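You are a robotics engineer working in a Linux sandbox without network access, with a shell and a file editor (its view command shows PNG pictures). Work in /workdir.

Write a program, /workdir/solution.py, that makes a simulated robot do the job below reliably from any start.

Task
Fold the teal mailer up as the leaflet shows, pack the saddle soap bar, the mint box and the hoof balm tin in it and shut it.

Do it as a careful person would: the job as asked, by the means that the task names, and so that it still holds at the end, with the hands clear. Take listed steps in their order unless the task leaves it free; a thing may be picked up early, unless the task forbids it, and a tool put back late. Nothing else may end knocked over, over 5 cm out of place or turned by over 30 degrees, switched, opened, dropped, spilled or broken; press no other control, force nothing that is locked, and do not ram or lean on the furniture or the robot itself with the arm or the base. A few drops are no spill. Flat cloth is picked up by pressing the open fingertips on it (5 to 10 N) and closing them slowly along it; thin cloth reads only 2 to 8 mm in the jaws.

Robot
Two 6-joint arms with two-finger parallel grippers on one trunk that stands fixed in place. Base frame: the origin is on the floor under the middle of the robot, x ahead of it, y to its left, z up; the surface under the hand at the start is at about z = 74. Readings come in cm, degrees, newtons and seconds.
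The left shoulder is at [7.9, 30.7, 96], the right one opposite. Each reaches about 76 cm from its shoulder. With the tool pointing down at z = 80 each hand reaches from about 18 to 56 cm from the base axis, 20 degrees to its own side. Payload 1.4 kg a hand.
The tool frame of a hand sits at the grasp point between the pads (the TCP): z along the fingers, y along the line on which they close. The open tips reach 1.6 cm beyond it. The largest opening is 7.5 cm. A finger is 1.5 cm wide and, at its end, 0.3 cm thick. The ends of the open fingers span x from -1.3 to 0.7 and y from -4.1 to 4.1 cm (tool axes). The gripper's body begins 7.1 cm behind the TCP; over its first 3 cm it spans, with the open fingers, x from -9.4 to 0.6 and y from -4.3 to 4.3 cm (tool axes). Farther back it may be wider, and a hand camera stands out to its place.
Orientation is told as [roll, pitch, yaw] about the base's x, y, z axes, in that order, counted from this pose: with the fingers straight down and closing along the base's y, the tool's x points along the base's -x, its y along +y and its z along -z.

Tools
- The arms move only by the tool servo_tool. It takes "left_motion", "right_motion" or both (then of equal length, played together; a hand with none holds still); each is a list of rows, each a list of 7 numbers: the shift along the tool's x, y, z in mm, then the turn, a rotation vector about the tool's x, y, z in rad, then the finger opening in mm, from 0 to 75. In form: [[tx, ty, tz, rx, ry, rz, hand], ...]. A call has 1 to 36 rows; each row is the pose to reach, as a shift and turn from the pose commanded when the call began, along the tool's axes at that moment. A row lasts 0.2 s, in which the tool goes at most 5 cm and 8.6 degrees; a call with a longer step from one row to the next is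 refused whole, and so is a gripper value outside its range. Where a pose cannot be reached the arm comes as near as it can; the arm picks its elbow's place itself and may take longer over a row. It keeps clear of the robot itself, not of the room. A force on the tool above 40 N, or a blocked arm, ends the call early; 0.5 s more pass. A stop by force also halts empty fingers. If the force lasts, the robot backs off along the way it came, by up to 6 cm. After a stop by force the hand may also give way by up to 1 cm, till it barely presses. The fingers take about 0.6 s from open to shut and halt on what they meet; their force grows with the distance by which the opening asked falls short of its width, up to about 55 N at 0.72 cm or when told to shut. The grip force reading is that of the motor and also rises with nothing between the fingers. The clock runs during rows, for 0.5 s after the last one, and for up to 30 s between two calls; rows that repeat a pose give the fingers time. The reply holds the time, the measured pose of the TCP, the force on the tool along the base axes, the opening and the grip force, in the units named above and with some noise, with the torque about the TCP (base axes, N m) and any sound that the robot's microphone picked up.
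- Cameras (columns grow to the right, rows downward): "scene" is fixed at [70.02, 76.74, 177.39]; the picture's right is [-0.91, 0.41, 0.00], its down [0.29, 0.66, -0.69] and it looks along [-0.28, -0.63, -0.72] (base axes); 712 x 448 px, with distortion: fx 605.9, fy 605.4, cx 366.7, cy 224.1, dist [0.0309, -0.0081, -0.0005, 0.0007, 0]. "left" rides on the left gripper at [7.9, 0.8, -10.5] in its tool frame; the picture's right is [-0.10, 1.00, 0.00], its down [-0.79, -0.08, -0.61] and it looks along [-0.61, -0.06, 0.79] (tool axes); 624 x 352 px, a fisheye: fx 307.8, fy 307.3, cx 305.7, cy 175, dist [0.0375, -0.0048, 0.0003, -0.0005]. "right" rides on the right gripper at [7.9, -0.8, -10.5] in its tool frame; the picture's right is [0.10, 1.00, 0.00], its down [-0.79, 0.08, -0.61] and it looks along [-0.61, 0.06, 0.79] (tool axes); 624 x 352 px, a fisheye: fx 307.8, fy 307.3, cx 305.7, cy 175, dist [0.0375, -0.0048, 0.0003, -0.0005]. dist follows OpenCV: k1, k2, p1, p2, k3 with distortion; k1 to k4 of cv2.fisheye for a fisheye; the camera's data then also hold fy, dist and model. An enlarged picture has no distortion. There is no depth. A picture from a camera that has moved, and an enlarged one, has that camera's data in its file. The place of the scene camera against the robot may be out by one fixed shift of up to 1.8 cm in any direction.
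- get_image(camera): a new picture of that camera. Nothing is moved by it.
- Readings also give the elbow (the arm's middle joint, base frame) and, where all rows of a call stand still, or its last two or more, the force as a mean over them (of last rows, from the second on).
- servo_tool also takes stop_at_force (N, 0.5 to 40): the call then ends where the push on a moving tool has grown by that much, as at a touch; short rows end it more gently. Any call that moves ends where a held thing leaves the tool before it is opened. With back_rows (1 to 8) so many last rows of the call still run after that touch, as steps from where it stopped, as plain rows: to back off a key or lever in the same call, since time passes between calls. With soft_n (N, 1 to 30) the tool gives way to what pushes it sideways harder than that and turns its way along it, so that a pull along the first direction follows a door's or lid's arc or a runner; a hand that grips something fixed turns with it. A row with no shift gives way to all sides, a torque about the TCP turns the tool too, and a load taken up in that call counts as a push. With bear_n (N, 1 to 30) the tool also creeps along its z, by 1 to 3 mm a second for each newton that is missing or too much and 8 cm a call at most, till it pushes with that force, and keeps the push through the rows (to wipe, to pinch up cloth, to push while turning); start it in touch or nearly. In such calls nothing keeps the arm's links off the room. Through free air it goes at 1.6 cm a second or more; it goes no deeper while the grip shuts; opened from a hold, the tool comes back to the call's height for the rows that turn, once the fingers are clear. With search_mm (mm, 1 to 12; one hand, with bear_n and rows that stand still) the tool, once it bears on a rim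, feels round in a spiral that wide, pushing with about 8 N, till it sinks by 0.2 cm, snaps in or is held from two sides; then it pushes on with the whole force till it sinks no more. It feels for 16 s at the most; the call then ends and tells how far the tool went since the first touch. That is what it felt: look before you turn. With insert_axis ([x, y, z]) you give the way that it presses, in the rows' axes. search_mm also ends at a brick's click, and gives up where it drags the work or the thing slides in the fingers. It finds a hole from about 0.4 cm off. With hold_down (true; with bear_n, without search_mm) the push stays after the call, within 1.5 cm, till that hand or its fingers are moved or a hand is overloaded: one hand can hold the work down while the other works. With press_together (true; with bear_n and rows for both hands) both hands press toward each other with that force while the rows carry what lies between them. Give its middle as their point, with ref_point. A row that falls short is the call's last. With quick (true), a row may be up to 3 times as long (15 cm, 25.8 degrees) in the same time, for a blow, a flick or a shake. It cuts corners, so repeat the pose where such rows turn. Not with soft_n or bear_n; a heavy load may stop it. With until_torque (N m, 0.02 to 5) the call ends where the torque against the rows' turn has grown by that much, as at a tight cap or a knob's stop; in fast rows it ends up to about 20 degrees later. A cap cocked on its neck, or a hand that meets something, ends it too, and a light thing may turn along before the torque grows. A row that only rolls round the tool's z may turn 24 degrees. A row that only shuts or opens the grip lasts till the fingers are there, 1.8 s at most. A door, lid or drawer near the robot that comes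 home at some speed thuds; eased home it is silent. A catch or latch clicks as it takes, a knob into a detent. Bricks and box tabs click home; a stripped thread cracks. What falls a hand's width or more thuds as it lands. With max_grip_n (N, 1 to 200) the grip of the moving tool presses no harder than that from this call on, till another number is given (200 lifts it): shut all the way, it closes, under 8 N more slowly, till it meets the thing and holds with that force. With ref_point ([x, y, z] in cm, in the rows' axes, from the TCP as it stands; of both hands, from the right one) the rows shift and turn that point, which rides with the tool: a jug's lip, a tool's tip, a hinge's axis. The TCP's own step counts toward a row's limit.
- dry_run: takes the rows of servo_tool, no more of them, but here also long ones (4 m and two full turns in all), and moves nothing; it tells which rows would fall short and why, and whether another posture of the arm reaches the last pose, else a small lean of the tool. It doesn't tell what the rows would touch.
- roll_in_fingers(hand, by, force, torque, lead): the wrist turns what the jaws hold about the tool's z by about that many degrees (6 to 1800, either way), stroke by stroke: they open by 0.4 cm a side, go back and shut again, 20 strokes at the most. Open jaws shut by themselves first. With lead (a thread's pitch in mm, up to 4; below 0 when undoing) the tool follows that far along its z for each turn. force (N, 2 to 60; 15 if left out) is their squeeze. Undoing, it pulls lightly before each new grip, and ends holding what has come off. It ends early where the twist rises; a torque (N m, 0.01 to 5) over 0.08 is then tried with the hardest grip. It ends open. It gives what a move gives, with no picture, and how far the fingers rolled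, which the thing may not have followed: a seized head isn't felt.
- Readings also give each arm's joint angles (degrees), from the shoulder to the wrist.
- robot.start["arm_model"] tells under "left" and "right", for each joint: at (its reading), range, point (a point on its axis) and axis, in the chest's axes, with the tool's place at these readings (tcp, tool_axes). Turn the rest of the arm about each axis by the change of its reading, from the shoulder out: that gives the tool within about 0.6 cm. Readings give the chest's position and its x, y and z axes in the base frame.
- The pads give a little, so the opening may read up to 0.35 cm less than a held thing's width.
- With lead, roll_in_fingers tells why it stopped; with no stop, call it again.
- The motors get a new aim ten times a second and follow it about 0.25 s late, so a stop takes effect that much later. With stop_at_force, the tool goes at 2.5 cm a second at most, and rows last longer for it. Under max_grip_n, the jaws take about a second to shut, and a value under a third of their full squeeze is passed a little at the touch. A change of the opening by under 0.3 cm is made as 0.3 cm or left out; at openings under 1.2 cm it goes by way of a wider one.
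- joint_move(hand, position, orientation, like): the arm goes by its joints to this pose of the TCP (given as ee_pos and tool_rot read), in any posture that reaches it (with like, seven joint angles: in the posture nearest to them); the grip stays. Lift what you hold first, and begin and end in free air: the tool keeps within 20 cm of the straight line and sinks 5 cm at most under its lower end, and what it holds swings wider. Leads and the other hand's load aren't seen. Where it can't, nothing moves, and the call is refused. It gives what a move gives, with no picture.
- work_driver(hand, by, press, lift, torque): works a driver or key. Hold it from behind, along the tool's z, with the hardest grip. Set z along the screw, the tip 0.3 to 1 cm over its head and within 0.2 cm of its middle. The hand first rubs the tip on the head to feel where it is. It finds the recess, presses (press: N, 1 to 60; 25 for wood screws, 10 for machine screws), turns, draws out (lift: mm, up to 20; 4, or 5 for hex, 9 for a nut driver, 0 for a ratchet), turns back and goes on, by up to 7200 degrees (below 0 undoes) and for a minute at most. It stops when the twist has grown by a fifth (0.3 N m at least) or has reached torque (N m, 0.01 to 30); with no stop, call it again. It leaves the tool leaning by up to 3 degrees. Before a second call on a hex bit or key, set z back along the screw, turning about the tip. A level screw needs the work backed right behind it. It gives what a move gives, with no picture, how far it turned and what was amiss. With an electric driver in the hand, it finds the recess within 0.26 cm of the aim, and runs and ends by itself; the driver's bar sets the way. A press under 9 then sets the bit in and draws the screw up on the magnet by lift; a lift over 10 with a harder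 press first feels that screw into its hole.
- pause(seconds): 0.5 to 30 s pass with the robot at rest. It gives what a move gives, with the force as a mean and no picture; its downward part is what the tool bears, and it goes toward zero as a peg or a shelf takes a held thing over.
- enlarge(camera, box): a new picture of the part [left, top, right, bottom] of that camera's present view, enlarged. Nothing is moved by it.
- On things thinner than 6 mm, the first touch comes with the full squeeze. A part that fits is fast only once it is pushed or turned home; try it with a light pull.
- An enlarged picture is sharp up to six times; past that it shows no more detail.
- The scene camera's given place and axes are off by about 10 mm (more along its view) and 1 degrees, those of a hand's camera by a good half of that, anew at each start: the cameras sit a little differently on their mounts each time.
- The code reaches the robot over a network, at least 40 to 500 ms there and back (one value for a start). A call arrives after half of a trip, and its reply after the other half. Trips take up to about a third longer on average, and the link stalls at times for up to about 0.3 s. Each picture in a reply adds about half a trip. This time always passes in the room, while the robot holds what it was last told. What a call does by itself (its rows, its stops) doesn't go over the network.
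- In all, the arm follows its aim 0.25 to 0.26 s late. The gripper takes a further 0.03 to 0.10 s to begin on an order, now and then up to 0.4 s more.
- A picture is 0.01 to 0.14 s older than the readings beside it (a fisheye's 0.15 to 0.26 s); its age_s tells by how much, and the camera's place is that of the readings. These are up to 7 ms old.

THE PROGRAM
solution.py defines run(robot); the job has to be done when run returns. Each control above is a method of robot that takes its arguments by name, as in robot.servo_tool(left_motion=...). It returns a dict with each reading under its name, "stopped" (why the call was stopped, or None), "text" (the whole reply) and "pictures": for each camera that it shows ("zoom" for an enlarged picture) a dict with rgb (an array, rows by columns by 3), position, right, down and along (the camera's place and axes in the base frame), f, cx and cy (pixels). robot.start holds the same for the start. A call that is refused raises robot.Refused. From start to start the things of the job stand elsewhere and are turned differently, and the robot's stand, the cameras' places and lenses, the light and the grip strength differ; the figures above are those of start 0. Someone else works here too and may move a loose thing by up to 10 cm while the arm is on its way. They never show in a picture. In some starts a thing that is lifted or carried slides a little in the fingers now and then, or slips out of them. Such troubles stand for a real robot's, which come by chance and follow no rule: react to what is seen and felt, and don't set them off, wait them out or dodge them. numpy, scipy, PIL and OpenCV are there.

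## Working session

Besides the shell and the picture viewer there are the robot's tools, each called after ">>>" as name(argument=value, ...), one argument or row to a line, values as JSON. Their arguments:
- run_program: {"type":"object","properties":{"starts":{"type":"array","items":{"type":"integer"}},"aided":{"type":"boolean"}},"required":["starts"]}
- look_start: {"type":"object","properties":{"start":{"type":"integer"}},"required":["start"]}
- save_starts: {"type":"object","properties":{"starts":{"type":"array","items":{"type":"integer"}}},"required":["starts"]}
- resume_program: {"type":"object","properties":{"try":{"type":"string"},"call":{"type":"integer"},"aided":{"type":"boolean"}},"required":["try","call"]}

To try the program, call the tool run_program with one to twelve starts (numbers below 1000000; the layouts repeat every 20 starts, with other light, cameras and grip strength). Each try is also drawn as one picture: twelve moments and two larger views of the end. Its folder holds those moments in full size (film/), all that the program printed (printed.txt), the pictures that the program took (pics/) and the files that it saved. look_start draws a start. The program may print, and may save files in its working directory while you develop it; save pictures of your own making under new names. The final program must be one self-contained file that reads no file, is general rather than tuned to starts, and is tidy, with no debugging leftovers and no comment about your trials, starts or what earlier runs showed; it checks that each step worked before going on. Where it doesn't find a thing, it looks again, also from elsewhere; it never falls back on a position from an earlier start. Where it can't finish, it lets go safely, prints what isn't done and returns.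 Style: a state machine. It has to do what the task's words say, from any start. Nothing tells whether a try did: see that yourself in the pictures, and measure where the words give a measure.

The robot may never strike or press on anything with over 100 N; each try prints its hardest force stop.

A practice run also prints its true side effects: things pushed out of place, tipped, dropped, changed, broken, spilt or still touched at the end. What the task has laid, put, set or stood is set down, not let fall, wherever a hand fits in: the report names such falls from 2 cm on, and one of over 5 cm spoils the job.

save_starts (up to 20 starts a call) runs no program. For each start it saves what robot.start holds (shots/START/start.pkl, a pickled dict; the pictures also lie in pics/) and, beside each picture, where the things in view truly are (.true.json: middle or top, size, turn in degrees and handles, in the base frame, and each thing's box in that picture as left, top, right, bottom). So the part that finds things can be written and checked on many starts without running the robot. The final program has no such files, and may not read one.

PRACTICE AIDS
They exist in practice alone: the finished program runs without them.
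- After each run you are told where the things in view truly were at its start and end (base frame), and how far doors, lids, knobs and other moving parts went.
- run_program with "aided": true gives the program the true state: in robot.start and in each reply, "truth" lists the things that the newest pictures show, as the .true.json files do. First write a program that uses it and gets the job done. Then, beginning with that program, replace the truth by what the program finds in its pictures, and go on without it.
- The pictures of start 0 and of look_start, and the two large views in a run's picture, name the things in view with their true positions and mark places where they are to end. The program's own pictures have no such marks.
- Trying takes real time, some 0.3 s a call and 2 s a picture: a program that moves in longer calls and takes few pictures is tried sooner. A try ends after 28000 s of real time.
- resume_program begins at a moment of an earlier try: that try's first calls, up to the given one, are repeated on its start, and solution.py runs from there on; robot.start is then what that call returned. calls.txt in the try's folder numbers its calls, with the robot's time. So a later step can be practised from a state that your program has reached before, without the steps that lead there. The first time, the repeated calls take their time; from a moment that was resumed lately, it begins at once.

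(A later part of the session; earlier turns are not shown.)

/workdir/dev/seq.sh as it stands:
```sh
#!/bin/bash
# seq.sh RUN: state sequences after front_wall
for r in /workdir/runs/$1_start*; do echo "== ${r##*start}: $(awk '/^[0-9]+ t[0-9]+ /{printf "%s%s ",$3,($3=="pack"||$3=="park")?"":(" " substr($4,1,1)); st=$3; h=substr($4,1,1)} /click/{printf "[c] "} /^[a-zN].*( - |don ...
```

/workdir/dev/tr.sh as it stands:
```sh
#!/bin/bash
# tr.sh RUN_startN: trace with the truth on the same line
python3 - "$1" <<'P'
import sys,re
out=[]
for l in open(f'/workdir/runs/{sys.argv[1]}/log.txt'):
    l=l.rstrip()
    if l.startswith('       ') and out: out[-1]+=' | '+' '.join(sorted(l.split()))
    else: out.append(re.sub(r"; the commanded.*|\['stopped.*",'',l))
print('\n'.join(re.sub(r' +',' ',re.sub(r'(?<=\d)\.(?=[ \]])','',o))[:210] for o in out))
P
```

>>> run_program(
  starts=[110,113,76,80,83,100,96,63],
  aided=true,
)

```text
start 110: the program ran to its end; ended at 831 s after 334 calls; force stops 0; side effects: none; picture: runs/140_start110/film.png
truly, at the start (base frame, cm): teal mailer middle [37.2, 0.3, 74.1], turned -128.0 degrees; saddle soap bar middle [48.9, 30.4, 74.9], turned 56.0 degrees; teal mailer inside top [37.5, 0.1, 74.3], turned -128.0 degrees; mint box middle [60.0, 27.3, 74.8], turned 177.0 degrees; hoof balm tin middle [60.9, -21.6, 74.9], turned 68.0 degrees; teal mailer right outer wall middle [29.5, -9.5, 74.1], turned to -0.0 degrees (shut 90.0, open 0.0); teal mailer right wall top middle [27.3, -12.2, 74.1], turned to -0.0 degrees (shut 90.0, open 0.0); teal mailer right front ear middle [23.8, -3.5, 74.1], turned to -0.0 degrees (shut 90.0, open 0.0); teal mailer right inner wall middle [25.2, -14.9, 74.1], turned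 to -0.0 degrees (shut 90.0, open 0.0); teal mailer right back ear middle [36.7, -13.5, 74.1], turned to 0.0 degrees (shut 90.0, open 0.0); teal mailer front wall middle [30.7, 5.5, 74.1], turned to 0.0 degrees (shut 90.0, open 0.0); teal mailer back wall middle [43.7, -4.8, 74.1], turned to -0.0 degrees (shut 90.0, open 0.0); teal mailer right lid wing middle [43.6, -18.1, 74.1], turned to 0.0 degrees (shut 90.0, open 0.0); teal mailer lid middle [50.1, -9.8, 74.1], turned to -0.0 degrees (shut 90.0, open 0.0); teal mailer left front ear middle [37.8, 14.2, 74.1], turned to -0.0 degrees (shut 90.0, open 0.0); teal mailer left outer wall middle [45.0, 10.2, 74.1], turned to -0.0 degrees (shut 90.0, open 0.0)
truly, at the end (base frame, cm): teal mailer middle [39.6, 2.2, 74.1], turned -88.0 degrees; saddle soap bar middle [48.9, 30.4, 74.9], turned 56.0 degrees; teal mailer inside top [40.0, 2.2, 74.3], turned -88.0 degrees; mint box middle [60.0, 27.3, 74.8], turned 177.0 degrees; hoof balm tin middle [58.5, -25.6, 74.9], turned 94.0 degrees; teal mailer right wall top middle [40.0, -6.8, 80.5], turned to 80.5 degrees (shut 90.0, open 0.0); teal mailer left wall top middle [39.2, 11.2, 80.5], turned to 80.1 degrees (shut 90.0, open 0.0); teal mailer right front ear middle [37.1, -7.0, 77.2], turned to 89.5 degrees (shut 90.0, open 0.0); teal mailer right lid wing middle [48.4, -7.9, 84.2], turned to 9.4 degrees (shut 90.0, open 0.0); teal mailer right outer wall middle [40.0, -7.2, 77.3], turned to 89.6 degrees (shut 90.0, open 0.0); teal mailer right inner wall middle [40.0, -6.5, 77.5], turned to 98.8 degrees (shut 90.0, open 0.0); teal mailer left lid wing middle [47.8, 13.0, 84.0], turned to 1.0 degrees (shut 90.0, open 0.0); teal mailer left outer wall middle [39.2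, 11.5, 77.3], turned to 89.6 degrees (shut 90.0, open 0.0); teal mailer left inner wall middle [39.3, 10.8, 77.5], turned to 99.2 degrees (shut 90.0, open 0.0); teal mailer front wall middle [34.5, 2.0, 77.3], turned to 90.1 degrees (shut 90.0, open 0.0); teal mailer lid middle [48.3, 2.5, 84.0], turned to -45.5 degrees (shut 90.0, open 0.0)
truly, parts that move: teal mailer right outer wall turns from 90 (shut) to 0 (open) degrees: -0 at the start, -0 to 90.4 on the way, 89.6 at the end; teal mailer right wall top turns from 90 (shut) to 0 (open) degrees: -0 at the start, -0 to 99.5 on the way, 80.5 at the end; teal mailer right front ear turns from 90 (shut) to 0 (open) degrees: -0 at the start, -42.1 to 165.2 on the way, 89.5 at the end; teal mailer right inner wall turns from 90 (shut) to 0 (open) degrees: -0 at the start, -0 to 104 on the way, 98.8 at the end; teal mailer right back ear turns from 90 (shut) to 0 (open) degrees: 0 at the start, -71.1 to 156.4 on the way, 89.5 at the end; teal mailer front wall turns from 90 (shut) to 0 (open) degrees: 0 at the start, 0 to 150.5 on the way, 90.1 at the end; teal mailer back wall turns from 90 (shut) to 0 (open) degrees: -0 at the start, -0.2 to 159 on the way, 90.3 at the end; teal mailer right lid wing turns from 90 (shut) to 0 (open) degrees: 0 at the start, 0 to 32.8 on the way, 9.4 at the end

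start 113: the program ran to its end; ended at 1379 s after 452 calls; force stops 0; side effects: none; picture: runs/140_start113/film.png
truly, at the start (base frame, cm): teal mailer middle [46.1, -6.3, 74.1], turned -85.0 degrees; saddle soap bar middle [61.1, 27.3, 74.9], turned 45.0 degrees; teal mailer inside top [46.5, -6.3, 74.3], turned -85.0 degrees; mint box middle [44.0, 29.5, 74.8], turned -121.0 degrees; hoof balm tin middle [54.3, -38.4, 74.9], turned 53.0 degrees; teal mailer front wall middle [37.9, -7.0, 74.1], turned to 0.0 degrees (shut 90.0, open 0.0); teal mailer right front ear middle [38.9, -18.2, 74.1], turned to -0.0 degrees (shut 90.0, open 0.0); teal mailer left front ear middle [37.0, 4.2, 74.1], turned to -0.0 degrees (shut 90.0, open 0.0); teal mailer right outer wall middle [47.1, -18.7, 74.1], turned to -0.0 degrees (shut 90.0, open 0.0); teal mailer right wall top middle [47.4, -22.2, 74.1], turned to -0.0 degrees (shut 90.0, open 0.0); teal mailer right inner wall middle [47.7, -25.6, 74.1], turned to -0.0 degrees (shut 90.0, open 0.0); teal mailer left outer wall middle [45.0, 6.2, 74.1], turned to -0.0 degrees (shut 90.0, open 0.0); teal mailer back wall middle [54.4, -5.6, 74.1], turned to -0.0 degrees (shut 90.0, open 0.0); teal mailer right back ear middle [55.2, -16.8, 74.1], turned to 0.0 degrees (shut 90.0, open 0.0); teal mailer left wall top middle [44.7, 9.6, 74.1], turned to -0.0 degrees (shut 90.0, open 0.0); teal mailer left back ear middle [53.3, 5.6, 74.1], turned to 0.0 degrees (shut 90.0, open 0.0)
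truly, at the end (base frame, cm): teal mailer middle [40.1, 1.6, 74.1], turned -94.0 degrees; saddle soap bar middle [61.1, 27.3, 74.9], turned 45.0 degrees; teal mailer inside top [40.5, 1.6, 74.3], turned -94.0 degrees; mint box middle [46.4, 35.2, 74.8], turned -174.0 degrees; hoof balm tin middle [54.3, -38.4, 74.9], turned 53.0 degrees; teal mailer right inner wall middle [39.4, -9.4, 82.2], turned to 17.2 degrees (shut 90.0, open 0.0); teal mailer right wall top middle [39.2, -11.4, 79.4], turned to 58.6 degrees (shut 90.0, open 0.0); teal mailer left front ear middle [37.7, 10.6, 77.2], turned to 95.3 degrees (shut 90.0, open 0.0); teal mailer right front ear middle [36.6, -7.1, 77.2], turned to 91.5 degrees (shut 90.0, open 0.0); teal mailer right outer wall middle [39.3, -9.6, 76.6], turned to 52.0 degrees (shut 90.0, open 0.0); teal mailer right lid wing middle [48.9, -9.4, 84.0], turned to 10.5 degrees (shut 90.0, open 0.0); teal mailer left back ear middle [44.0, 10.9, 77.4], turned to 78.1 degrees (shut 90.0, open 0.0); teal mailer left lid wing middle [50.4, 11.5, 83.7], turned to 1.0 degrees (shut 90.0, open 0.0); teal mailer right back ear middle [42.8, -7.3, 77.4], turned to 97.2 degrees (shut 90.0, open 0.0); teal mailer left outer wall middle [40.8, 14.1, 74.2], turned to 0.0 degrees (shut 90.0, open 0.0); teal mailer left wall top middle [41.1, 17.6, 74.2], turned to 0.5 degrees (shut 90.0, open 0.0)
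truly, parts that move: teal mailer front wall turns from 90 (shut) to 0 (open) degrees: 0 at the start, 0 to 151 on the way, 89.7 at the end; teal mailer right front ear turns from 90 (shut) to 0 (open) degrees: -0 at the start, -43.9 to 163.2 on the way, 91.5 at the end; teal mailer left front ear turns from 90 (shut) to 0 (open) degrees: -0 at the start, -43.9 to 164.6 on the way, 95.3 at the end; teal mailer right outer wall turns from 90 (shut) to 0 (open) degrees: -0 at the start, -0.1 to 91 on the way, 52 at the end; teal mailer right wall top turns from 90 (shut) to 0 (open) degrees: -0 at the start, -0 to 98.6 on the way, 58.6 at the end; teal mailer right inner wall turns from 90 (shut) to 0 (open) degrees: -0 at the start, -0 to 35.4 on the way, 17.2 at the end; teal mailer left outer wall turns from 90 (shut) to 0 (open) degrees: -0 at the start, -0 to 5.4 on the way, 0 at the end; teal mailer back wall turns from 90 (shut) to 0 (open) degrees: -0 at the start, -0.2 to 147.7 on the way, 82 at the end

start 76: the program ran to its end; ended at 1179 s after 459 calls; force stops 2, the hardest at 50 N; side effects: none; picture: runs/140_start76/film.png
truly, at the start (base frame, cm): teal mailer middle [29.5, 11.4, 74.1], turned -124.0 degrees; saddle soap bar middle [51.0, 24.5, 74.9], turned 101.0 degrees; teal mailer inside top [29.8, 11.2, 74.3], turned -124.0 degrees; mint box middle [41.8, 37.1, 74.8], turned -127.0 degrees; hoof balm tin middle [41.0, -31.8, 74.9], turned 4.0 degrees; teal mailer right back ear middle [29.9, -2.5, 74.1], turned to 0.0 degrees (shut 90.0, open 0.0); teal mailer left wall top middle [38.4, 24.7, 74.1], turned to -0.0 degrees (shut 90.0, open 0.0); teal mailer left inner wall middle [40.3, 27.5, 74.1], turned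 to -0.0 degrees (shut 90.0, open 0.0); teal mailer right outer wall middle [22.5, 1.0, 74.1], turned to -0.0 degrees (shut 90.0, open 0.0); teal mailer left outer wall middle [36.4, 21.8, 74.1], turned to -0.0 degrees (shut 90.0, open 0.0); teal mailer right wall top middle [20.5, -1.9, 74.1], turned to -0.0 degrees (shut 90.0, open 0.0); teal mailer left front ear middle [29.0, 25.3, 74.1], turned to -0.0 degrees (shut 90.0, open 0.0); teal mailer right inner wall middle [18.6, -4.7, 74.1], turned to -0.0 degrees (shut 90.0, open 0.0); teal mailer right lid wing middle [37.2, -6.5, 74.1], turned to 0.0 degrees (shut 90.0, open 0.0); teal mailer back wall middle [36.4, 6.7, 74.1], turned to -0.0 degrees (shut 90.0, open 0.0); teal mailer left back ear middle [42.5, 16.2, 74.1], turned to 0.0 degrees (shut 90.0, open 0.0)
truly, at the end (base frame, cm): teal mailer middle [37.4, -5.0, 74.1], turned -88.0 degrees; saddle soap bar middle [50.2, 25.1, 74.9], turned 174.0 degrees; teal mailer inside top [37.8, -5.0, 74.3], turned -88.0 degrees; mint box middle [41.8, 37.1, 74.8], turned -127.0 degrees; hoof balm tin middle [48.5, -29.2, 74.9], turned 10.0 degrees; teal mailer right inner wall middle [37.8, -16.5, 82.2], turned to 23.8 degrees (shut 90.0, open 0.0); teal mailer right wall top middle [37.9, -18.3, 79.3], turned to 49.5 degrees (shut 90.0, open 0.0); teal mailer left front ear middle [33.9, 3.6, 77.3], turned to 96.8 degrees (shut 90.0, open 0.0); teal mailer right front ear middle [34.6, -13.9, 77.3], turned to 93.5 degrees (shut 90.0, open 0.0); teal mailer right outer wall middle [37.8, -16.3, 76.6], turned to 50.3 degrees (shut 90.0, open 0.0); teal mailer left back ear middle [40.4, 4.5, 77.4], turned to 79.6 degrees (shut 90.0, open 0.0); teal mailer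 left lid wing middle [47.0, 5.9, 83.4], turned to 1.0 degrees (shut 90.0, open 0.0); teal mailer right lid wing middle [47.0, -14.6, 84.5], turned to 38.7 degrees (shut 90.0, open 0.0); teal mailer right back ear middle [41.0, -13.7, 77.4], turned to 93.3 degrees (shut 90.0, open 0.0); teal mailer left wall top middle [36.7, 11.0, 74.2], turned to 0.0 degrees (shut 90.0, open 0.0); teal mailer left outer wall middle [36.9, 7.5, 74.2], turned to 0.0 degrees (shut 90.0, open 0.0)
truly, parts that move: teal mailer right back ear turns from 90 (shut) to 0 (open) degrees: 0 at the start, -61.4 to 157 on the way, 93.3 at the end; teal mailer left wall top turns from 90 (shut) to 0 (open) degrees: -0 at the start, -0.1 to 0.4 on the way, 0 at the end; teal mailer left inner wall turns from 90 (shut) to 0 (open) degrees: -0 at the start, -0 to 0.3 on the way, -0 at the end; teal mailer right outer wall turns from 90 (shut) to 0 (open) degrees: -0 at the start, -0 to 90.4 on the way, 50.3 at the end; teal mailer left outer wall turns from 90 (shut) to 0 (open) degrees: -0 at the start, -0 to 4.5 on the way, 0 at the end; teal mailer right wall top turns from 90 (shut) to 0 (open) degrees: -0 at the start, -0.1 to 83.2 on the way, 49.5 at the end; teal mailer left front ear turns from 90 (shut) to 0 (open) degrees: -0 at the start, -23.5 to 168.9 on the way, 96.8 at the end; teal mailer right inner wall turns from 90 (shut) to 0 (open) degrees: -0 at the start, -0 to 45.8 on the way, 23.8 at the end

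start 80: the program ran to its end; ended at 2511 s after 629 calls; force stops 1, the hardest at 42 N; side effects: none; picture: runs/140_start80/film.png
truly, at the start (base frame, cm): teal mailer middle [23.3, -9.7, 74.1], turned -127.0 degrees; saddle soap bar middle [62.7, 8.7, 74.9], turned -147.0 degrees; teal mailer inside top [23.6, -10.0, 74.3], turned -127.0 degrees; mint box middle [42.1, 12.4, 74.8], turned 122.0 degrees; hoof balm tin middle [26.0, -44.4, 74.9], turned 56.0 degrees; teal mailer right lid wing middle [30.1, -28.0, 74.1], turned to 0.0 degrees (shut 90.0, open 0.0); teal mailer right back ear middle [23.0, -23.6, 74.1], turned to 0.0 degrees (shut 90.0, open 0.0); teal mailer lid middle [36.4, -19.7, 74.1], turned to -0.0 degrees (shut 90.0, open 0.0); teal mailer back wall middle [29.9, -14.7, 74.1], turned to -0.0 degrees (shut 90.0, open 0.0); teal mailer tuck flap middle [42.6, -24.4, 74.1], turned to -0.0 degrees (shut 90.0, open 0.0); teal mailer right outer wall middle [15.8, -19.7, 74.1], turned to -0.0 degrees (shut 90.0, open 0.0); teal mailer right wall top middle [13.7, -22.5, 74.1], turned to -0.0 degrees (shut 90.0, open 0.0); teal mailer right inner wall middle [11.6, -25.2, 74.1], turned to -0.0 degrees (shut 90.0, open 0.0); teal mailer left lid wing middle [42.8, -11.3, 74.1], turned to 0.0 degrees (shut 90.0, open 0.0); teal mailer left back ear middle [36.6, -5.7, 74.1], turned to 0.0 degrees (shut 90.0, open 0.0); teal mailer right front ear middle [10.0, -13.8, 74.1], turned to -0.0 degrees (shut 90.0, open 0.0)
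truly, at the end (base frame, cm): teal mailer middle [30.9, 10.6, 78.1], turned -89.0 degrees; saddle soap bar middle [55.0, 29.9, 74.9], turned 179.0 degrees; teal mailer inside top [31.3, 10.6, 77.9], turned -89.0 degrees; mint box middle [56.1, 36.4, 74.8], turned -171.0 degrees; hoof balm tin middle [26.0, -44.4, 74.9], turned 56.0 degrees; teal mailer left front ear middle [31.2, 19.6, 82.2], turned to 89.5 degrees (shut 90.0, open 0.0); teal mailer left inner wall middle [35.8, 21.2, 82.2], turned to 69.1 degrees (shut 90.0, open 0.0); teal mailer left wall top middle [34.7, 24.0, 81.3], turned to 39.2 degrees (shut 90.0, open 0.0); teal mailer front wall middle [30.0, 10.6, 84.1], turned to 89.0 degrees (shut 90.0, open 0.0); teal mailer left outer wall middle [32.5, 21.9, 79.6], turned to 50.7 degrees (shut 90.0, open 0.0); teal mailer right inner wall middle [31.5, -8.8, 78.4], turned to 1.0 degrees (shut 90.0, open 0.0); teal mailer right front ear middle [31.6, 1.4, 82.4], turned to 84.7 degrees (shut 90.0, open 0.0); teal mailer right wall top middle [31.3, -5.4, 78.3], turned to 0.9 degrees (shut 90.0, open 0.0); teal mailer left back ear middle [35.4, 19.7, 77.5], turned to 88.7 degrees (shut 90.0, open 0.0); teal mailer right outer wall middle [31.2, -1.9, 78.2], turned to 0.5 degrees (shut 90.0, open 0.0); teal mailer right back ear middle [35.8, 1.2, 77.6], turned to 77.5 degrees (shut 90.0, open 0.0)
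truly, parts that move: teal mailer right lid wing turns from 90 (shut) to 0 (open) degrees: 0 at the start, 0 to 2.8 on the way, 1.1 at the end; teal mailer right back ear turns from 90 (shut) to 0 (open) degrees: 0 at the start, -54.2 to 168.1 on the way, 77.5 at the end; teal mailer lid turns from 90 (shut) to 0 (open) degrees: -0 at the start, -80 to 3.9 on the way, -41.2 at the end; teal mailer back wall turns from 90 (shut) to 0 (open) degrees: -0 at the start, -0.2 to 153.9 on the way, 90.9 at the end; teal mailer tuck flap turns from 90 (shut) to 0 (open) degrees: -0 at the start, -0 to -0 on the way, 0 at the end; teal mailer right outer wall turns from 90 (shut) to 0 (open) degrees: -0 at the start, -0 to 4 on the way, 0.5 at the end; teal mailer right wall top turns from 90 (shut) to 0 (open) degrees: -0 at the start, -0 to 0.9 on the way, 0.9 at the end; teal mailer right inner wall turns from 90 (shut) to 0 (open) degrees: -0 at the start, -0 to 1 on the way, 1 at the end

start 83: the program ran to its end; ended at 1046 s after 433 calls; force stops 0; side effects: none; picture: runs/140_start83/film.png
truly, at the start (base frame, cm): teal mailer middle [25.2, 0.0, 74.1], turned -106.0 degrees; saddle soap bar middle [54.7, 31.5, 74.9], turned -75.0 degrees; teal mailer inside top [25.6, -0.2, 74.3], turned -106.0 degrees; mint box middle [48.2, 19.9, 74.8], turned 176.0 degrees; hoof balm tin middle [27.1, -41.9, 74.9], turned -137.0 degrees; teal mailer right lid wing middle [38.0, -14.7, 74.1], turned to 0.0 degrees (shut 90.0, open 0.0); teal mailer right back ear middle [29.9, -13.1, 74.1], turned to 0.0 degrees (shut 90.0, open 0.0); teal mailer lid middle [41.0, -4.6, 74.1], turned to -0.0 degrees (shut 90.0, open 0.0); teal mailer back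 wall middle [33.2, -2.4, 74.1], turned to -0.0 degrees (shut 90.0, open 0.0); teal mailer right outer wall middle [21.7, -12.0, 74.1], turned to -0.0 degrees (shut 90.0, open 0.0); teal mailer right wall top middle [20.7, -15.4, 74.1], turned to -0.0 degrees (shut 90.0, open 0.0); teal mailer tuck flap middle [48.4, -6.8, 74.1], turned to -0.0 degrees (shut 90.0, open 0.0); teal mailer right inner wall middle [19.8, -18.7, 74.1], turned to -0.0 degrees (shut 90.0, open 0.0); teal mailer right front ear middle [14.2, -8.6, 74.1], turned to -0.0 degrees (shut 90.0, open 0.0); teal mailer left lid wing middle [43.9, 5.5, 74.1], turned to 0.0 degrees (shut 90.0, open 0.0); teal mailer left back ear middle [36.2, 8.5, 74.1], turned to 0.0 degrees (shut 90.0, open 0.0)
truly, at the end (base frame, cm): teal mailer middle [37.0, 0.0, 74.1], turned -91.0 degrees; saddle soap bar middle [54.7, 31.5, 74.9], turned -75.0 degrees; teal mailer inside top [37.4, 0.0, 74.3], turned -91.0 degrees; mint box middle [50.6, 20.2, 74.8], turned 166.0 degrees; hoof balm tin middle [27.1, -41.9, 74.9], turned -137.0 degrees; teal mailer right inner wall middle [36.9, -10.2, 80.7], turned to 65.3 degrees (shut 90.0, open 0.0); teal mailer right wall top middle [36.8, -13.1, 79.5], turned to 45.7 degrees (shut 90.0, open 0.0); teal mailer right lid wing middle [45.6, -10.6, 84.1], turned to 8.6 degrees (shut 90.0, open 0.0); teal mailer left lid wing middle [46.1, 10.4, 83.8], turned to 1.0 degrees (shut 90.0, open 0.0); teal mailer left front ear middle [34.2, 8.8, 77.2], turned to 96.1 degrees (shut 90.0, open 0.0); teal mailer right front ear middle [33.9, -8.9, 77.2], turned to 89.5 degrees (shut 90.0, open 0.0); teal mailer right outer wall middle [36.9, -11.3, 76.6], turned to 51.8 degrees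 (shut 90.0, open 0.0); teal mailer left back ear middle [40.1, 8.9, 77.2], turned to 90.9 degrees (shut 90.0, open 0.0); teal mailer right back ear middle [39.8, -9.0, 77.2], turned to 88.9 degrees (shut 90.0, open 0.0); teal mailer left wall top middle [37.3, 16.0, 74.2], turned to 0.1 degrees (shut 90.0, open 0.0); teal mailer left outer wall middle [37.2, 12.5, 74.2], turned to 0.7 degrees (shut 90.0, open 0.0)
truly, parts that move: teal mailer right lid wing turns from 90 (shut) to 0 (open) degrees: 0 at the start, 0 to 27.8 on the way, 8.6 at the end; teal mailer right back ear turns from 90 (shut) to 0 (open) degrees: 0 at the start, -71.7 to 155.6 on the way, 88.9 at the end; teal mailer lid turns from 90 (shut) to 0 (open) degrees: -0 at the start, -87.9 to 3.3 on the way, -46.7 at the end; teal mailer back wall turns from 90 (shut) to 0 (open) degrees: -0 at the start, -0.2 to 159.1 on the way, 91.3 at the end; teal mailer right outer wall turns from 90 (shut) to 0 (open) degrees: -0 at the start, -0.1 to 90.4 on the way, 51.8 at the end; teal mailer right wall top turns from 90 (shut) to 0 (open) degrees: -0 at the start, -0 to 81 on the way, 45.7 at the end; teal mailer tuck flap turns from 90 (shut) to 0 (open) degrees: -0 at the start, -0 to -0 on the way, 0 at the end; teal mailer right inner wall turns from 90 (shut) to 0 (open) degrees: -0 at the start, -0 to 115.4 on the way, 65.3 at the end

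start 100: the program ran to its end; ended at 1255 s after 458 calls; force stops 0; side effects: none; picture: runs/140_start100/film.png
truly, at the start (base frame, cm): teal mailer middle [23.3, -9.7, 74.1], turned -127.0 degrees; saddle soap bar middle [62.7, 8.7, 74.9], turned -147.0 degrees; teal mailer inside top [23.6, -10.0, 74.3], turned -127.0 degrees; mint box middle [42.1, 12.4, 74.8], turned 122.0 degrees; hoof balm tin middle [26.0, -44.4, 74.9], turned 56.0 degrees; teal mailer right lid wing middle [30.1, -28.0, 74.1], turned to 0.0 degrees (shut 90.0, open 0.0); teal mailer right back ear middle [23.0, -23.6, 74.1], turned to 0.0 degrees (shut 90.0, open 0.0); teal mailer lid middle [36.4, -19.6, 74.1], turned to -0.0 degrees (shut 90.0, open 0.0); teal mailer back wall middle [29.9, -14.7, 74.1], turned to -0.0 degrees (shut 90.0, open 0.0); teal mailer tuck flap middle [42.6, -24.3, 74.1], turned to -0.0 degrees (shut 90.0, open 0.0); teal mailer right outer wall middle [15.8, -19.7, 74.1], turned to -0.0 degrees (shut 90.0, open 0.0); teal mailer right wall top middle [13.7, -22.4, 74.1], turned to -0.0 degrees (shut 90.0, open 0.0); teal mailer right inner wall middle [11.6, -25.2, 74.1], turned to -0.0 degrees (shut 90.0, open 0.0); teal mailer left lid wing middle [42.8, -11.3, 74.1], turned to 0.0 degrees (shut 90.0, open 0.0); teal mailer left back ear middle [36.6, -5.7, 74.1], turned to 0.0 degrees (shut 90.0, open 0.0); teal mailer front wall middle [16.7, -4.7, 74.1], turned to 0.0 degrees (shut 90.0, open 0.0)
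truly, at the end (base frame, cm): teal mailer middle [37.2, 5.1, 74.1], turned -88.0 degrees; saddle soap bar middle [55.5, 30.6, 74.9], turned -179.0 degrees; teal mailer inside top [37.6, 5.1, 74.3], turned -88.0 degrees; mint box middle [56.4, 37.3, 74.8], turned -171.0 degrees; hoof balm tin middle [26.0, -44.4, 74.9], turned 56.0 degrees; teal mailer left inner wall middle [36.9, 16.5, 81.9], turned to 32.6 degrees (shut 90.0, open 0.0); teal mailer left wall top middle [36.8, 18.5, 79.2], turned to 49.7 degrees (shut 90.0, open 0.0); teal mailer right front ear middle [34.5, -3.7, 77.2], turned to 96.1 degrees (shut 90.0, open 0.0); teal mailer left front ear middle [34.0, 13.5, 77.2], turned to 101.4 degrees (shut 90.0, open 0.0); teal mailer left outer wall middle [36.9, 16.5, 76.5], turned to 48.6 degrees (shut 90.0, open 0.0); teal mailer right back ear middle [40.9, -4.3, 77.5], turned to 78.6 degrees (shut 90.0, open 0.0); teal mailer right lid wing middle [47.6, -5.1, 83.3], turned to 1.0 degrees (shut 90.0, open 0.0); teal mailer left lid wing middle [46.8, 15.8, 83.6], turned to 9.1 degrees (shut 90.0, open 0.0); teal mailer left back ear middle [40.3, 14.1, 77.5], turned to 92.4 degrees (shut 90.0, open 0.0); teal mailer right outer wall middle [37.6, -7.4, 74.2], turned to 0.0 degrees (shut 90.0, open 0.0); teal mailer right wall top middle [37.7, -10.9, 74.2], turned to 0.0 degrees (shut 90.0, open 0.0)
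truly, parts that move: teal mailer right lid wing turns from 90 (shut) to 0 (open) degrees: 0 at the start, 0 to 2.5 on the way, 1 at the end; teal mailer right back ear turns from 90 (shut) to 0 (open) degrees: 0 at the start, -63 to 168.5 on the way, 78.6 at the end; teal mailer lid turns from 90 (shut) to 0 (open) degrees: -0 at the start, -81.8 to 3.6 on the way, -45.3 at the end; teal mailer back wall turns from 90 (shut) to 0 (open) degrees: -0 at the start, -0.5 to 156.5 on the way, 81.2 at the end; teal mailer tuck flap turns from 90 (shut) to 0 (open) degrees: -0 at the start, -0 to -0 on the way, 0 at the end; teal mailer right outer wall turns from 90 (shut) to 0 (open) degrees: -0 at the start, -0 to 4.7 on the way, 0 at the end; teal mailer right wall top turns from 90 (shut) to 0 (open) degrees: -0 at the start, -0 to 0.3 on the way, 0 at the end; teal mailer right inner wall turns from 90 (shut) to 0 (open) degrees: -0 at the start, -0.1 to 0.2 on the way, -0 at the end

start 96: the program ran to its end; ended at 1040 s after 408 calls; force stops 0; side effects: none; picture: runs/140_start96/film.png
truly, at the start (base frame, cm): teal mailer middle [29.5, 11.4, 74.1], turned -124.0 degrees; saddle soap bar middle [51.0, 24.5, 74.9], turned 101.0 degrees; teal mailer inside top [29.8, 11.2, 74.3], turned -124.0 degrees; mint box middle [41.8, 37.1, 74.8], turned -127.0 degrees; hoof balm tin middle [41.0, -31.8, 74.9], turned 4.0 degrees; teal mailer left front ear middle [29.0, 25.3, 74.1], turned to -0.0 degrees (shut 90.0, open 0.0); teal mailer right back ear middle [29.9, -2.5, 74.1], turned to 0.0 degrees (shut 90.0, open 0.0); teal mailer right wall top middle [20.5, -1.9, 74.1], turned to -0.0 degrees (shut 90.0, open 0.0); teal mailer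 right inner wall middle [18.6, -4.7, 74.1], turned to -0.0 degrees (shut 90.0, open 0.0); teal mailer right outer wall middle [22.5, 1.0, 74.1], turned to -0.0 degrees (shut 90.0, open 0.0); teal mailer left outer wall middle [36.4, 21.8, 74.1], turned to -0.0 degrees (shut 90.0, open 0.0); teal mailer left wall top middle [38.4, 24.7, 74.1], turned to -0.0 degrees (shut 90.0, open 0.0); teal mailer right lid wing middle [37.2, -6.5, 74.1], turned to 0.0 degrees (shut 90.0, open 0.0); teal mailer left inner wall middle [40.3, 27.5, 74.1], turned to -0.0 degrees (shut 90.0, open 0.0); teal mailer front wall middle [22.6, 16.0, 74.1], turned to 0.0 degrees (shut 90.0, open 0.0); teal mailer back wall middle [36.4, 6.7, 74.1], turned to -0.0 degrees (shut 90.0, open 0.0)
truly, at the end (base frame, cm): teal mailer middle [36.2, -3.7, 74.1], turned -88.0 degrees; saddle soap bar middle [51.0, 24.5, 74.9], turned 101.0 degrees; teal mailer inside top [36.6, -3.7, 74.3], turned -88.0 degrees; mint box middle [41.8, 37.1, 74.8], turned -127.0 degrees; hoof balm tin middle [48.5, -33.6, 74.9], turned 4.0 degrees; teal mailer right wall top middle [36.6, -12.7, 80.5], turned to 83.3 degrees (shut 90.0, open 0.0); teal mailer left wall top middle [35.9, 5.3, 80.5], turned to 80.7 degrees (shut 90.0, open 0.0); teal mailer right lid wing middle [44.8, -13.8, 84.4], turned to 10.4 degrees (shut 90.0, open 0.0); teal mailer left lid wing middle [44.3, 7.2, 84.1], turned to 0.9 degrees (shut 90.0, open 0.0); teal mailer right outer wall middle [36.6, -13.0, 77.3], turned to 89.6 degrees (shut 90.0, open 0.0); teal mailer right inner wall middle [36.6, -12.3, 77.5], turned to 96.0 degrees (shut 90.0, open 0.0); teal mailer left outer wall middle [35.9, 5.7, 77.3], turned to 89.6 degrees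 (shut 90.0, open 0.0); teal mailer left inner wall middle [35.9, 5.0, 77.5], turned to 98.6 degrees (shut 90.0, open 0.0); teal mailer right back ear middle [39.5, -12.6, 77.1], turned to 89.5 degrees (shut 90.0, open 0.0); teal mailer front wall middle [31.1, -3.9, 77.3], turned to 90.2 degrees (shut 90.0, open 0.0); teal mailer lid middle [44.7, -3.3, 84.1], turned to -43.6 degrees (shut 90.0, open 0.0)
truly, parts that move: teal mailer left front ear turns from 90 (shut) to 0 (open) degrees: -0 at the start, -32.2 to 170.7 on the way, 89.5 at the end; teal mailer right back ear turns from 90 (shut) to 0 (open) degrees: 0 at the start, -54.5 to 155.8 on the way, 89.5 at the end; teal mailer right wall top turns from 90 (shut) to 0 (open) degrees: -0 at the start, -0 to 83.3 on the way, 83.3 at the end; teal mailer right inner wall turns from 90 (shut) to 0 (open) degrees: -0 at the start, -0 to 109.9 on the way, 96 at the end; teal mailer right outer wall turns from 90 (shut) to 0 (open) degrees: -0 at the start, -0 to 90.4 on the way, 89.6 at the end; teal mailer left outer wall turns from 90 (shut) to 0 (open) degrees: -0 at the start, -0 to 90.6 on the way, 89.6 at the end; teal mailer left wall top turns from 90 (shut) to 0 (open) degrees: -0 at the start, -0.4 to 99.1 on the way, 80.7 at the end; teal mailer right lid wing turns from 90 (shut) to 0 (open) degrees: 0 at the start, 0 to 27.7 on the way, 10.4 at the end

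start 63: the program ran to its end; ended at 920 s after 359 calls; force stops 0; side effects: none; picture: runs/140_start63/film.png
truly, at the start (base frame, cm): teal mailer middle [25.2, 0.0, 74.1], turned -106.0 degrees; saddle soap bar middle [54.7, 31.5, 74.9], turned -75.0 degrees; teal mailer inside top [25.6, -0.2, 74.3], turned -106.0 degrees; mint box middle [48.2, 19.9, 74.8], turned 176.0 degrees; hoof balm tin middle [27.1, -41.9, 74.9], turned -137.0 degrees; teal mailer right lid wing middle [38.0, -14.7, 74.1], turned to 0.0 degrees (shut 90.0, open 0.0); teal mailer right back ear middle [29.9, -13.1, 74.1], turned to 0.0 degrees (shut 90.0, open 0.0); teal mailer lid middle [41.0, -4.6, 74.1], turned to -0.0 degrees (shut 90.0, open 0.0); teal mailer right outer wall middle [21.7, -12.0, 74.1], turned to -0.0 degrees (shut 90.0, open 0.0); teal mailer right wall top middle [20.7, -15.4, 74.1], turned to -0.0 degrees (shut 90.0, open 0.0); teal mailer back wall middle [33.2, -2.4, 74.1], turned to -0.0 degrees (shut 90.0, open 0.0); teal mailer right inner wall middle [19.8, -18.7, 74.1], turned to -0.0 degrees (shut 90.0, open 0.0); teal mailer tuck flap middle [48.4, -6.8, 74.1], turned to -0.0 degrees (shut 90.0, open 0.0); teal mailer right front ear middle [14.2, -8.6, 74.1], turned to -0.0 degrees (shut 90.0, open 0.0); teal mailer left lid wing middle [43.9, 5.5, 74.1], turned to 0.0 degrees (shut 90.0, open 0.0); teal mailer left back ear middle [36.2, 8.5, 74.1], turned to 0.0 degrees (shut 90.0, open 0.0)
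truly, at the end (base frame, cm): teal mailer middle [39.5, -4.3, 74.1], turned -94.0 degrees; saddle soap bar middle [54.7, 31.5, 74.9], turned -75.0 degrees; teal mailer inside top [39.9, -4.4, 74.3], turned -94.0 degrees; mint box middle [51.1, 20.0, 74.8], turned 166.0 degrees; hoof balm tin middle [27.1, -41.9, 74.9], turned -137.0 degrees; teal mailer right wall top middle [39.0, -13.4, 80.5], turned to 86.1 degrees (shut 90.0, open 0.0); teal mailer left wall top middle [40.1, 4.7, 80.5], turned to 79.8 degrees (shut 90.0, open 0.0); teal mailer right lid wing middle [47.4, -15.3, 84.2], turned to 8.6 degrees (shut 90.0, open 0.0); teal mailer right outer wall middle [39.0, -13.7, 77.3], turned to 89.6 degrees (shut 90.0, open 0.0); teal mailer right inner wall middle [39.0, -13.0, 77.4], turned to 93.3 degrees (shut 90.0, open 0.0); teal mailer left lid wing middle [48.9, 5.6, 84.0], turned to 1.0 degrees (shut 90.0, open 0.0); teal mailer left outer wall middle [40.1, 5.0, 77.3], turned to 89.6 degrees (shut 90.0, open 0.0); teal mailer left inner wall middle [40.1, 4.3, 77.5], turned to 99.4 degrees (shut 90.0, open 0.0); teal mailer lid middle [48.3, -4.9, 84.0], turned to -44.2 degrees (shut 90.0, open 0.0); teal mailer front wall middle [34.4, -4.0, 77.3], turned to 90.4 degrees (shut 90.0, open 0.0); teal mailer back wall middle [44.7, -4.7, 77.3], turned to 89.1 degrees (shut 90.0, open 0.0)
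truly, parts that move: teal mailer right lid wing turns from 90 (shut) to 0 (open) degrees: 0 at the start, 0 to 28.2 on the way, 8.6 at the end; teal mailer right back ear turns from 90 (shut) to 0 (open) degrees: 0 at the start, -67.5 to 160.7 on the way, 89.4 at the end; teal mailer lid turns from 90 (shut) to 0 (open) degrees: -0 at the start, -84.9 to 3.2 on the way, -44.2 at the end; teal mailer right outer wall turns from 90 (shut) to 0 (open) degrees: -0 at the start, -0.1 to 90.5 on the way, 89.6 at the end; teal mailer right wall top turns from 90 (shut) to 0 (open) degrees: -0 at the start, -0 to 99.5 on the way, 86.1 at the end; teal mailer back wall turns from 90 (shut) to 0 (open) degrees: -0 at the start, -0.2 to 157.9 on the way, 89.1 at the end; teal mailer right inner wall turns from 90 (shut) to 0 (open) degrees: -0 at the start, -0 to 105.4 on the way, 93.3 at the end; teal mailer tuck flap turns from 90 (shut) to 0 (open) degrees: -0 at the start, -0 to -0 on the way, 0 at the end
```

```bash
cd /workdir; dev/seq.sh 140; dev/tr.sh 140_start83 | awk '/^[0-9]+ t[0-9]+ side/{n++} n==1' | cut -c1-170 | head -40
```

```text
== 100:  park park shift cal shift crease shift back front ears r (79,99,99) up (87) ears l (66,103,81) up (88) ears l (66,103,90) up (88) side l shift side l look shift ears r look shift ears r look shift ears r look shift <t done: the step "ears right" and what follo> 
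== 110:  park shift shift cal crease back shift front ears l (81,99,97) up (89) ears r (68,104,93) up (90) side r [c] side l [c] shift 
== 113:  park shift cal crease back front ears l (68,99,97) up (84) ears r (64,98,90) shift up (84) side r look shift up (83) side r shift up (83) side r look shift ears l look ears l look shift ears l look <t done: the step "ears left" and what follow> 
== 63:  park shift cal crease shift back front ears l (80,100,101) up (88) ears r (67,98,80) up (89) ears r (68,98,96) up (89) side r lock r [c] side l [c] 
== 76:  park park shift shift cal crease shift shift back front ears l (77,97,99) up (83) ears r (65,96,85) up (88) ears r (65,95,94) up (87) side r shift side r look shift ears l look ears l look shift ears l look shift <t done: the step "ears left" and what follow> 
== 80:  park look park park shift shift shift cal crease shift back front ears r (76,101,99) up (86) ears l (66,105,81) up (86) ears l (65,103,92) up (86) side l side l side l shift side l look look look look look look look look look look look <t done: the step "look" and what follows it.> 
== 83:  park shift cal crease shift back front shift ears l (81,98,100) up (90) ears r (68,103,92) up (90) side r side r shift side r shift side r <t done: the step "side right" and what follo> 
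== 96:  park shift shift cal crease shift back front ears l (75,97,98) up (86) ears r (65,99,82) up (87) ears r (65,98,94) up (87) side r shift side r [c] side l [c] 
227 t636 side right
side right
 228 side r tip=[22.3 -1.1 10.6] e=[ 0.3 -0.1 -0.4] dR=[-1 -1 -0] g=0.00 | M(39.2,-0.6,74.1,-91) lbe=97 lo=0 lt=0 rbe=90 ri=-0 ro=1 rt=0
 230 clasp_ear l tip=[ 9 -1.6 10.4] e=[ 0 -0.1 -0.2] dR=[-0 0 -1] g=4.04 | M(39.2,-0.6,74.1,-91) back=89 front=89 lbe=97 li=0 lo=0 lt=0 ri=-0 rt=0
 232 clasp_ear l tip=[8.8 2.8 2.7] e=[-0.2 0.2 0.1] dR=[ 0 -0 -1] g=2.04 | M(39.2,-0.6,74.1,-91) back=89 front=89 lbe=97 li=0 lo=0 lt=0 ri=-0 rt=0
 234 shut l tip=[8.8 2.8 2.7] e=[-0.2 0.2 0.1] dR=[ 0 -0 -1] g=0.20 | M(39.1,-0.8,74.2,-92) back=89 front=89 lbe=89 li=0 lo=0 lt=0 ri=-0 rt=0
 236 clasp_ear l tip=[8.8 2.5 2.3] e=[-0.2 -0 -0.2] dR=[ 1 -0 -1] g=0.20 | M(39.1,-0.8,74.2,-92) back=92 front=89 lbe=89 li=0 lo=0 lt=0 ri=-0 rt=0
 238 raise_side r tip=[22.3 -0.5 7.6] e=[-0.1 -0.5 -0.4] dR=[-1 -1 0] g=7.44 | M(39.1,-0.8,74.2,-92) back=92 front=89 lbe=89 li=0 lo=0 lt=0 ri=-0 rt=0
 240 raise_side r tip=[22.5 0 3.9] e=[ 0.1 0 -0 ] dR=[-1 0 -0] g=7.44 | M(39.1,-0.8,74.2,-92) back=92 front=89 lbe=89 li=0 lo=0 lt=0 ri=-0 ro=1 rt=0
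 242 tilt l tip=[9.2 2.7 2.6] e=[0 0.2 0.1] dR=[ 1 1 -0] g=0.20 | M(39.2,-0.5,74.8,-91) back=92 front=89 lbe=89 li=0 lo=4 lt=0 ri=-0 ro=1 rt=0
 244 raise_side r tip=[17.4 -0.1 4 ] e=[ 0 -0.1 -0 ] dR=[-0 0 0] g=7.44 | M(39.1,-0.5,74.8,-91) back=92 lbe=89 lo=4 lt=0 rbe=89 ri=-0 ro=1 rt=0
 246 raise_side l tip=[8.8 2.4 2.4] e=[-0.2 -0 -0.1] dR=[-0 -0 0] g=0.20 | M(39.1,-0.7,74.2,-91) back=91 lbe=90 lo=1 lt=0 rbe=89 ri=2 ro=6 rt=3
 248 raise_side r tip=[ 7.6 -0.2 12.8] e=[-0 -0.2 -0.2] dR=[-1 0 0] g=7.46 | M(38.8,-0.5,74.2,-93) back=91 lbe=93 lo=1 lt=0 rbe=90 ri=4 ro=90 rt=5
 250 raise_side r tip=[ 7.6 -0.1 12.8] e=[ 0 -0.1 -0.2] dR=[-1 0 0] g=7.46 | M(38.8,-0.5,74.2,-93) back=91 lbe=93 lo=1 lt=0 rbe=90 ri=4 ro=90 rt=5
 252 raise_side r tip=[22.2 0.9 10.4] e=[ 0.3 0.9 -0.1] dR=[ 1 -1 -1] g=7.44 | M(38.8,-0.5,74.2,-93) back=91 front=89 lbe=93 li=0 lo=1 lt=0 ri=1 rt=1
 254 roll_side r tip=[21.8 -0 5.5] e=[-0.2 -0 -0.2] dR=[0 0 0] g=3.42 | M(38.8,-0.5,74.2,-93) back=91 front=89 lbe=93 li=0 lo=1 lt=0 ri=1 ro=47 rt=1
 256 roll_side r tip=[ 9.4 -0.4 7.6] e=[-0.2 -0.4 -0.1] dR=[-1 0 0] g=3.42 | M(38.8,-0.5,74.2,-93) lbe=93 lo=1 lt=0 rbe=90 ri=8 ro=90 rt=11
 258 roll_side r tip=[8.4 0 4.8] e=[-0 0 0.4] dR=[-0 -0 1] g=2.24 | M(38.8,-0.5,74.1,-93) lbe=93 lo=1 lt=0 rbe=90 ri=73 ro=90 rt=71
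 260 unclasp l tip=[ 8.7 -1.5 10.8] e=[-0.3 0.5 0.4] dR=[ 1 -1 0] g=5.00 | M(38.8,-0.5,74.1,-93) back=89 front=89 lbe=93 rbe=89 ri=75 ro=88 rt=75
 262 side l tip=[22.5 -2.3 13.9] e=[ 0.5 0.7 -0.1] dR=[1 2 2] g=5.00 | M(38.8,-0.5,74.1,-93) back=89 front=89 li=0 lt=0 rbe=89 ri=74 ro=88 rt=75
 264 lock_side r tip=[7.9 0.4 3.2] e=[-0.5 0.4 0.2] dR=[ 1 1 -0] g=4.00 | M(38.9,-0.3,74.1,-93) back=89 front=89 li=0 lt=0 rbe=90 ri=72 ro=89 rt=81
 ! 266 stopped in row 7 (right hand): the held thing left the tool
 267 lock_side r tip=[9.2 0.3 2.1] e=[-0.3 0.3 -0 ] dR=[1 1 0] g=2.08 | M(38.6,-0.5,74.2,-90) back=88 front=88 li=0 lt=0 rbe=90 ri=101 ro=90 rt=78
 269 lock_side r tip=[8.6 0.1 1.9] e=[-0.4 0.1 0 ] dR=[0 1 0] g=0.86 | M(38.7,-0.2,74.4,-91) back=88 front=88 li=0 lt=0 rbe=90 ri=115 ro=90 rt=64
 271 unclasp r tip=[ 8.7 -2.7 10.6] e=[-0.3 0.4 0.3] dR=[ 1 0 -0] g=7.48 | M(38.1,-0.6,74.1,-92) back=87 front=88 li=0 lt=0 rbe=88 ri=65 ro=52 rt=46
 273 both l tip=[22 -9.4 22.2] e=[ 0.1 -0.1 0.2] dR=[-0 0 0] g=7.50
 273 both r tip=[22.1 -8.9 22.2] e=[-0.1 -0.2 0.2] dR=[-0 0 0] g=7.48 | M(38.1,-0.6,74.1,-92) li=0 lo=0 lt=0 rbe=88 ri=65 ro=52 rt=46
 277 both l tip=[13.9 -4.1 17.1] e=[0 0.1 0.1] dR=[ 0 -0 -0] g=7.50
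 277 both r tip=[14 -3.7 17.3] e=[-0.1 0.1 0.3] dR=[1 0 0] g=7.48 | M(38.1,-0.6,74.1,-92) lbe=93 lo=0 lt=0 rbe=88 ri=65 ro=52 rt=46
 saw a0.77 M(37.4,-0.6,-92) front=87 back=89 lid=-47 lfe=97 lbe=96 rfe=89 rbe=86 rw=8 ro=52 rt=61 ri=50 | [ 0.19 -0.08 0.29] rt+16 ri-15
```

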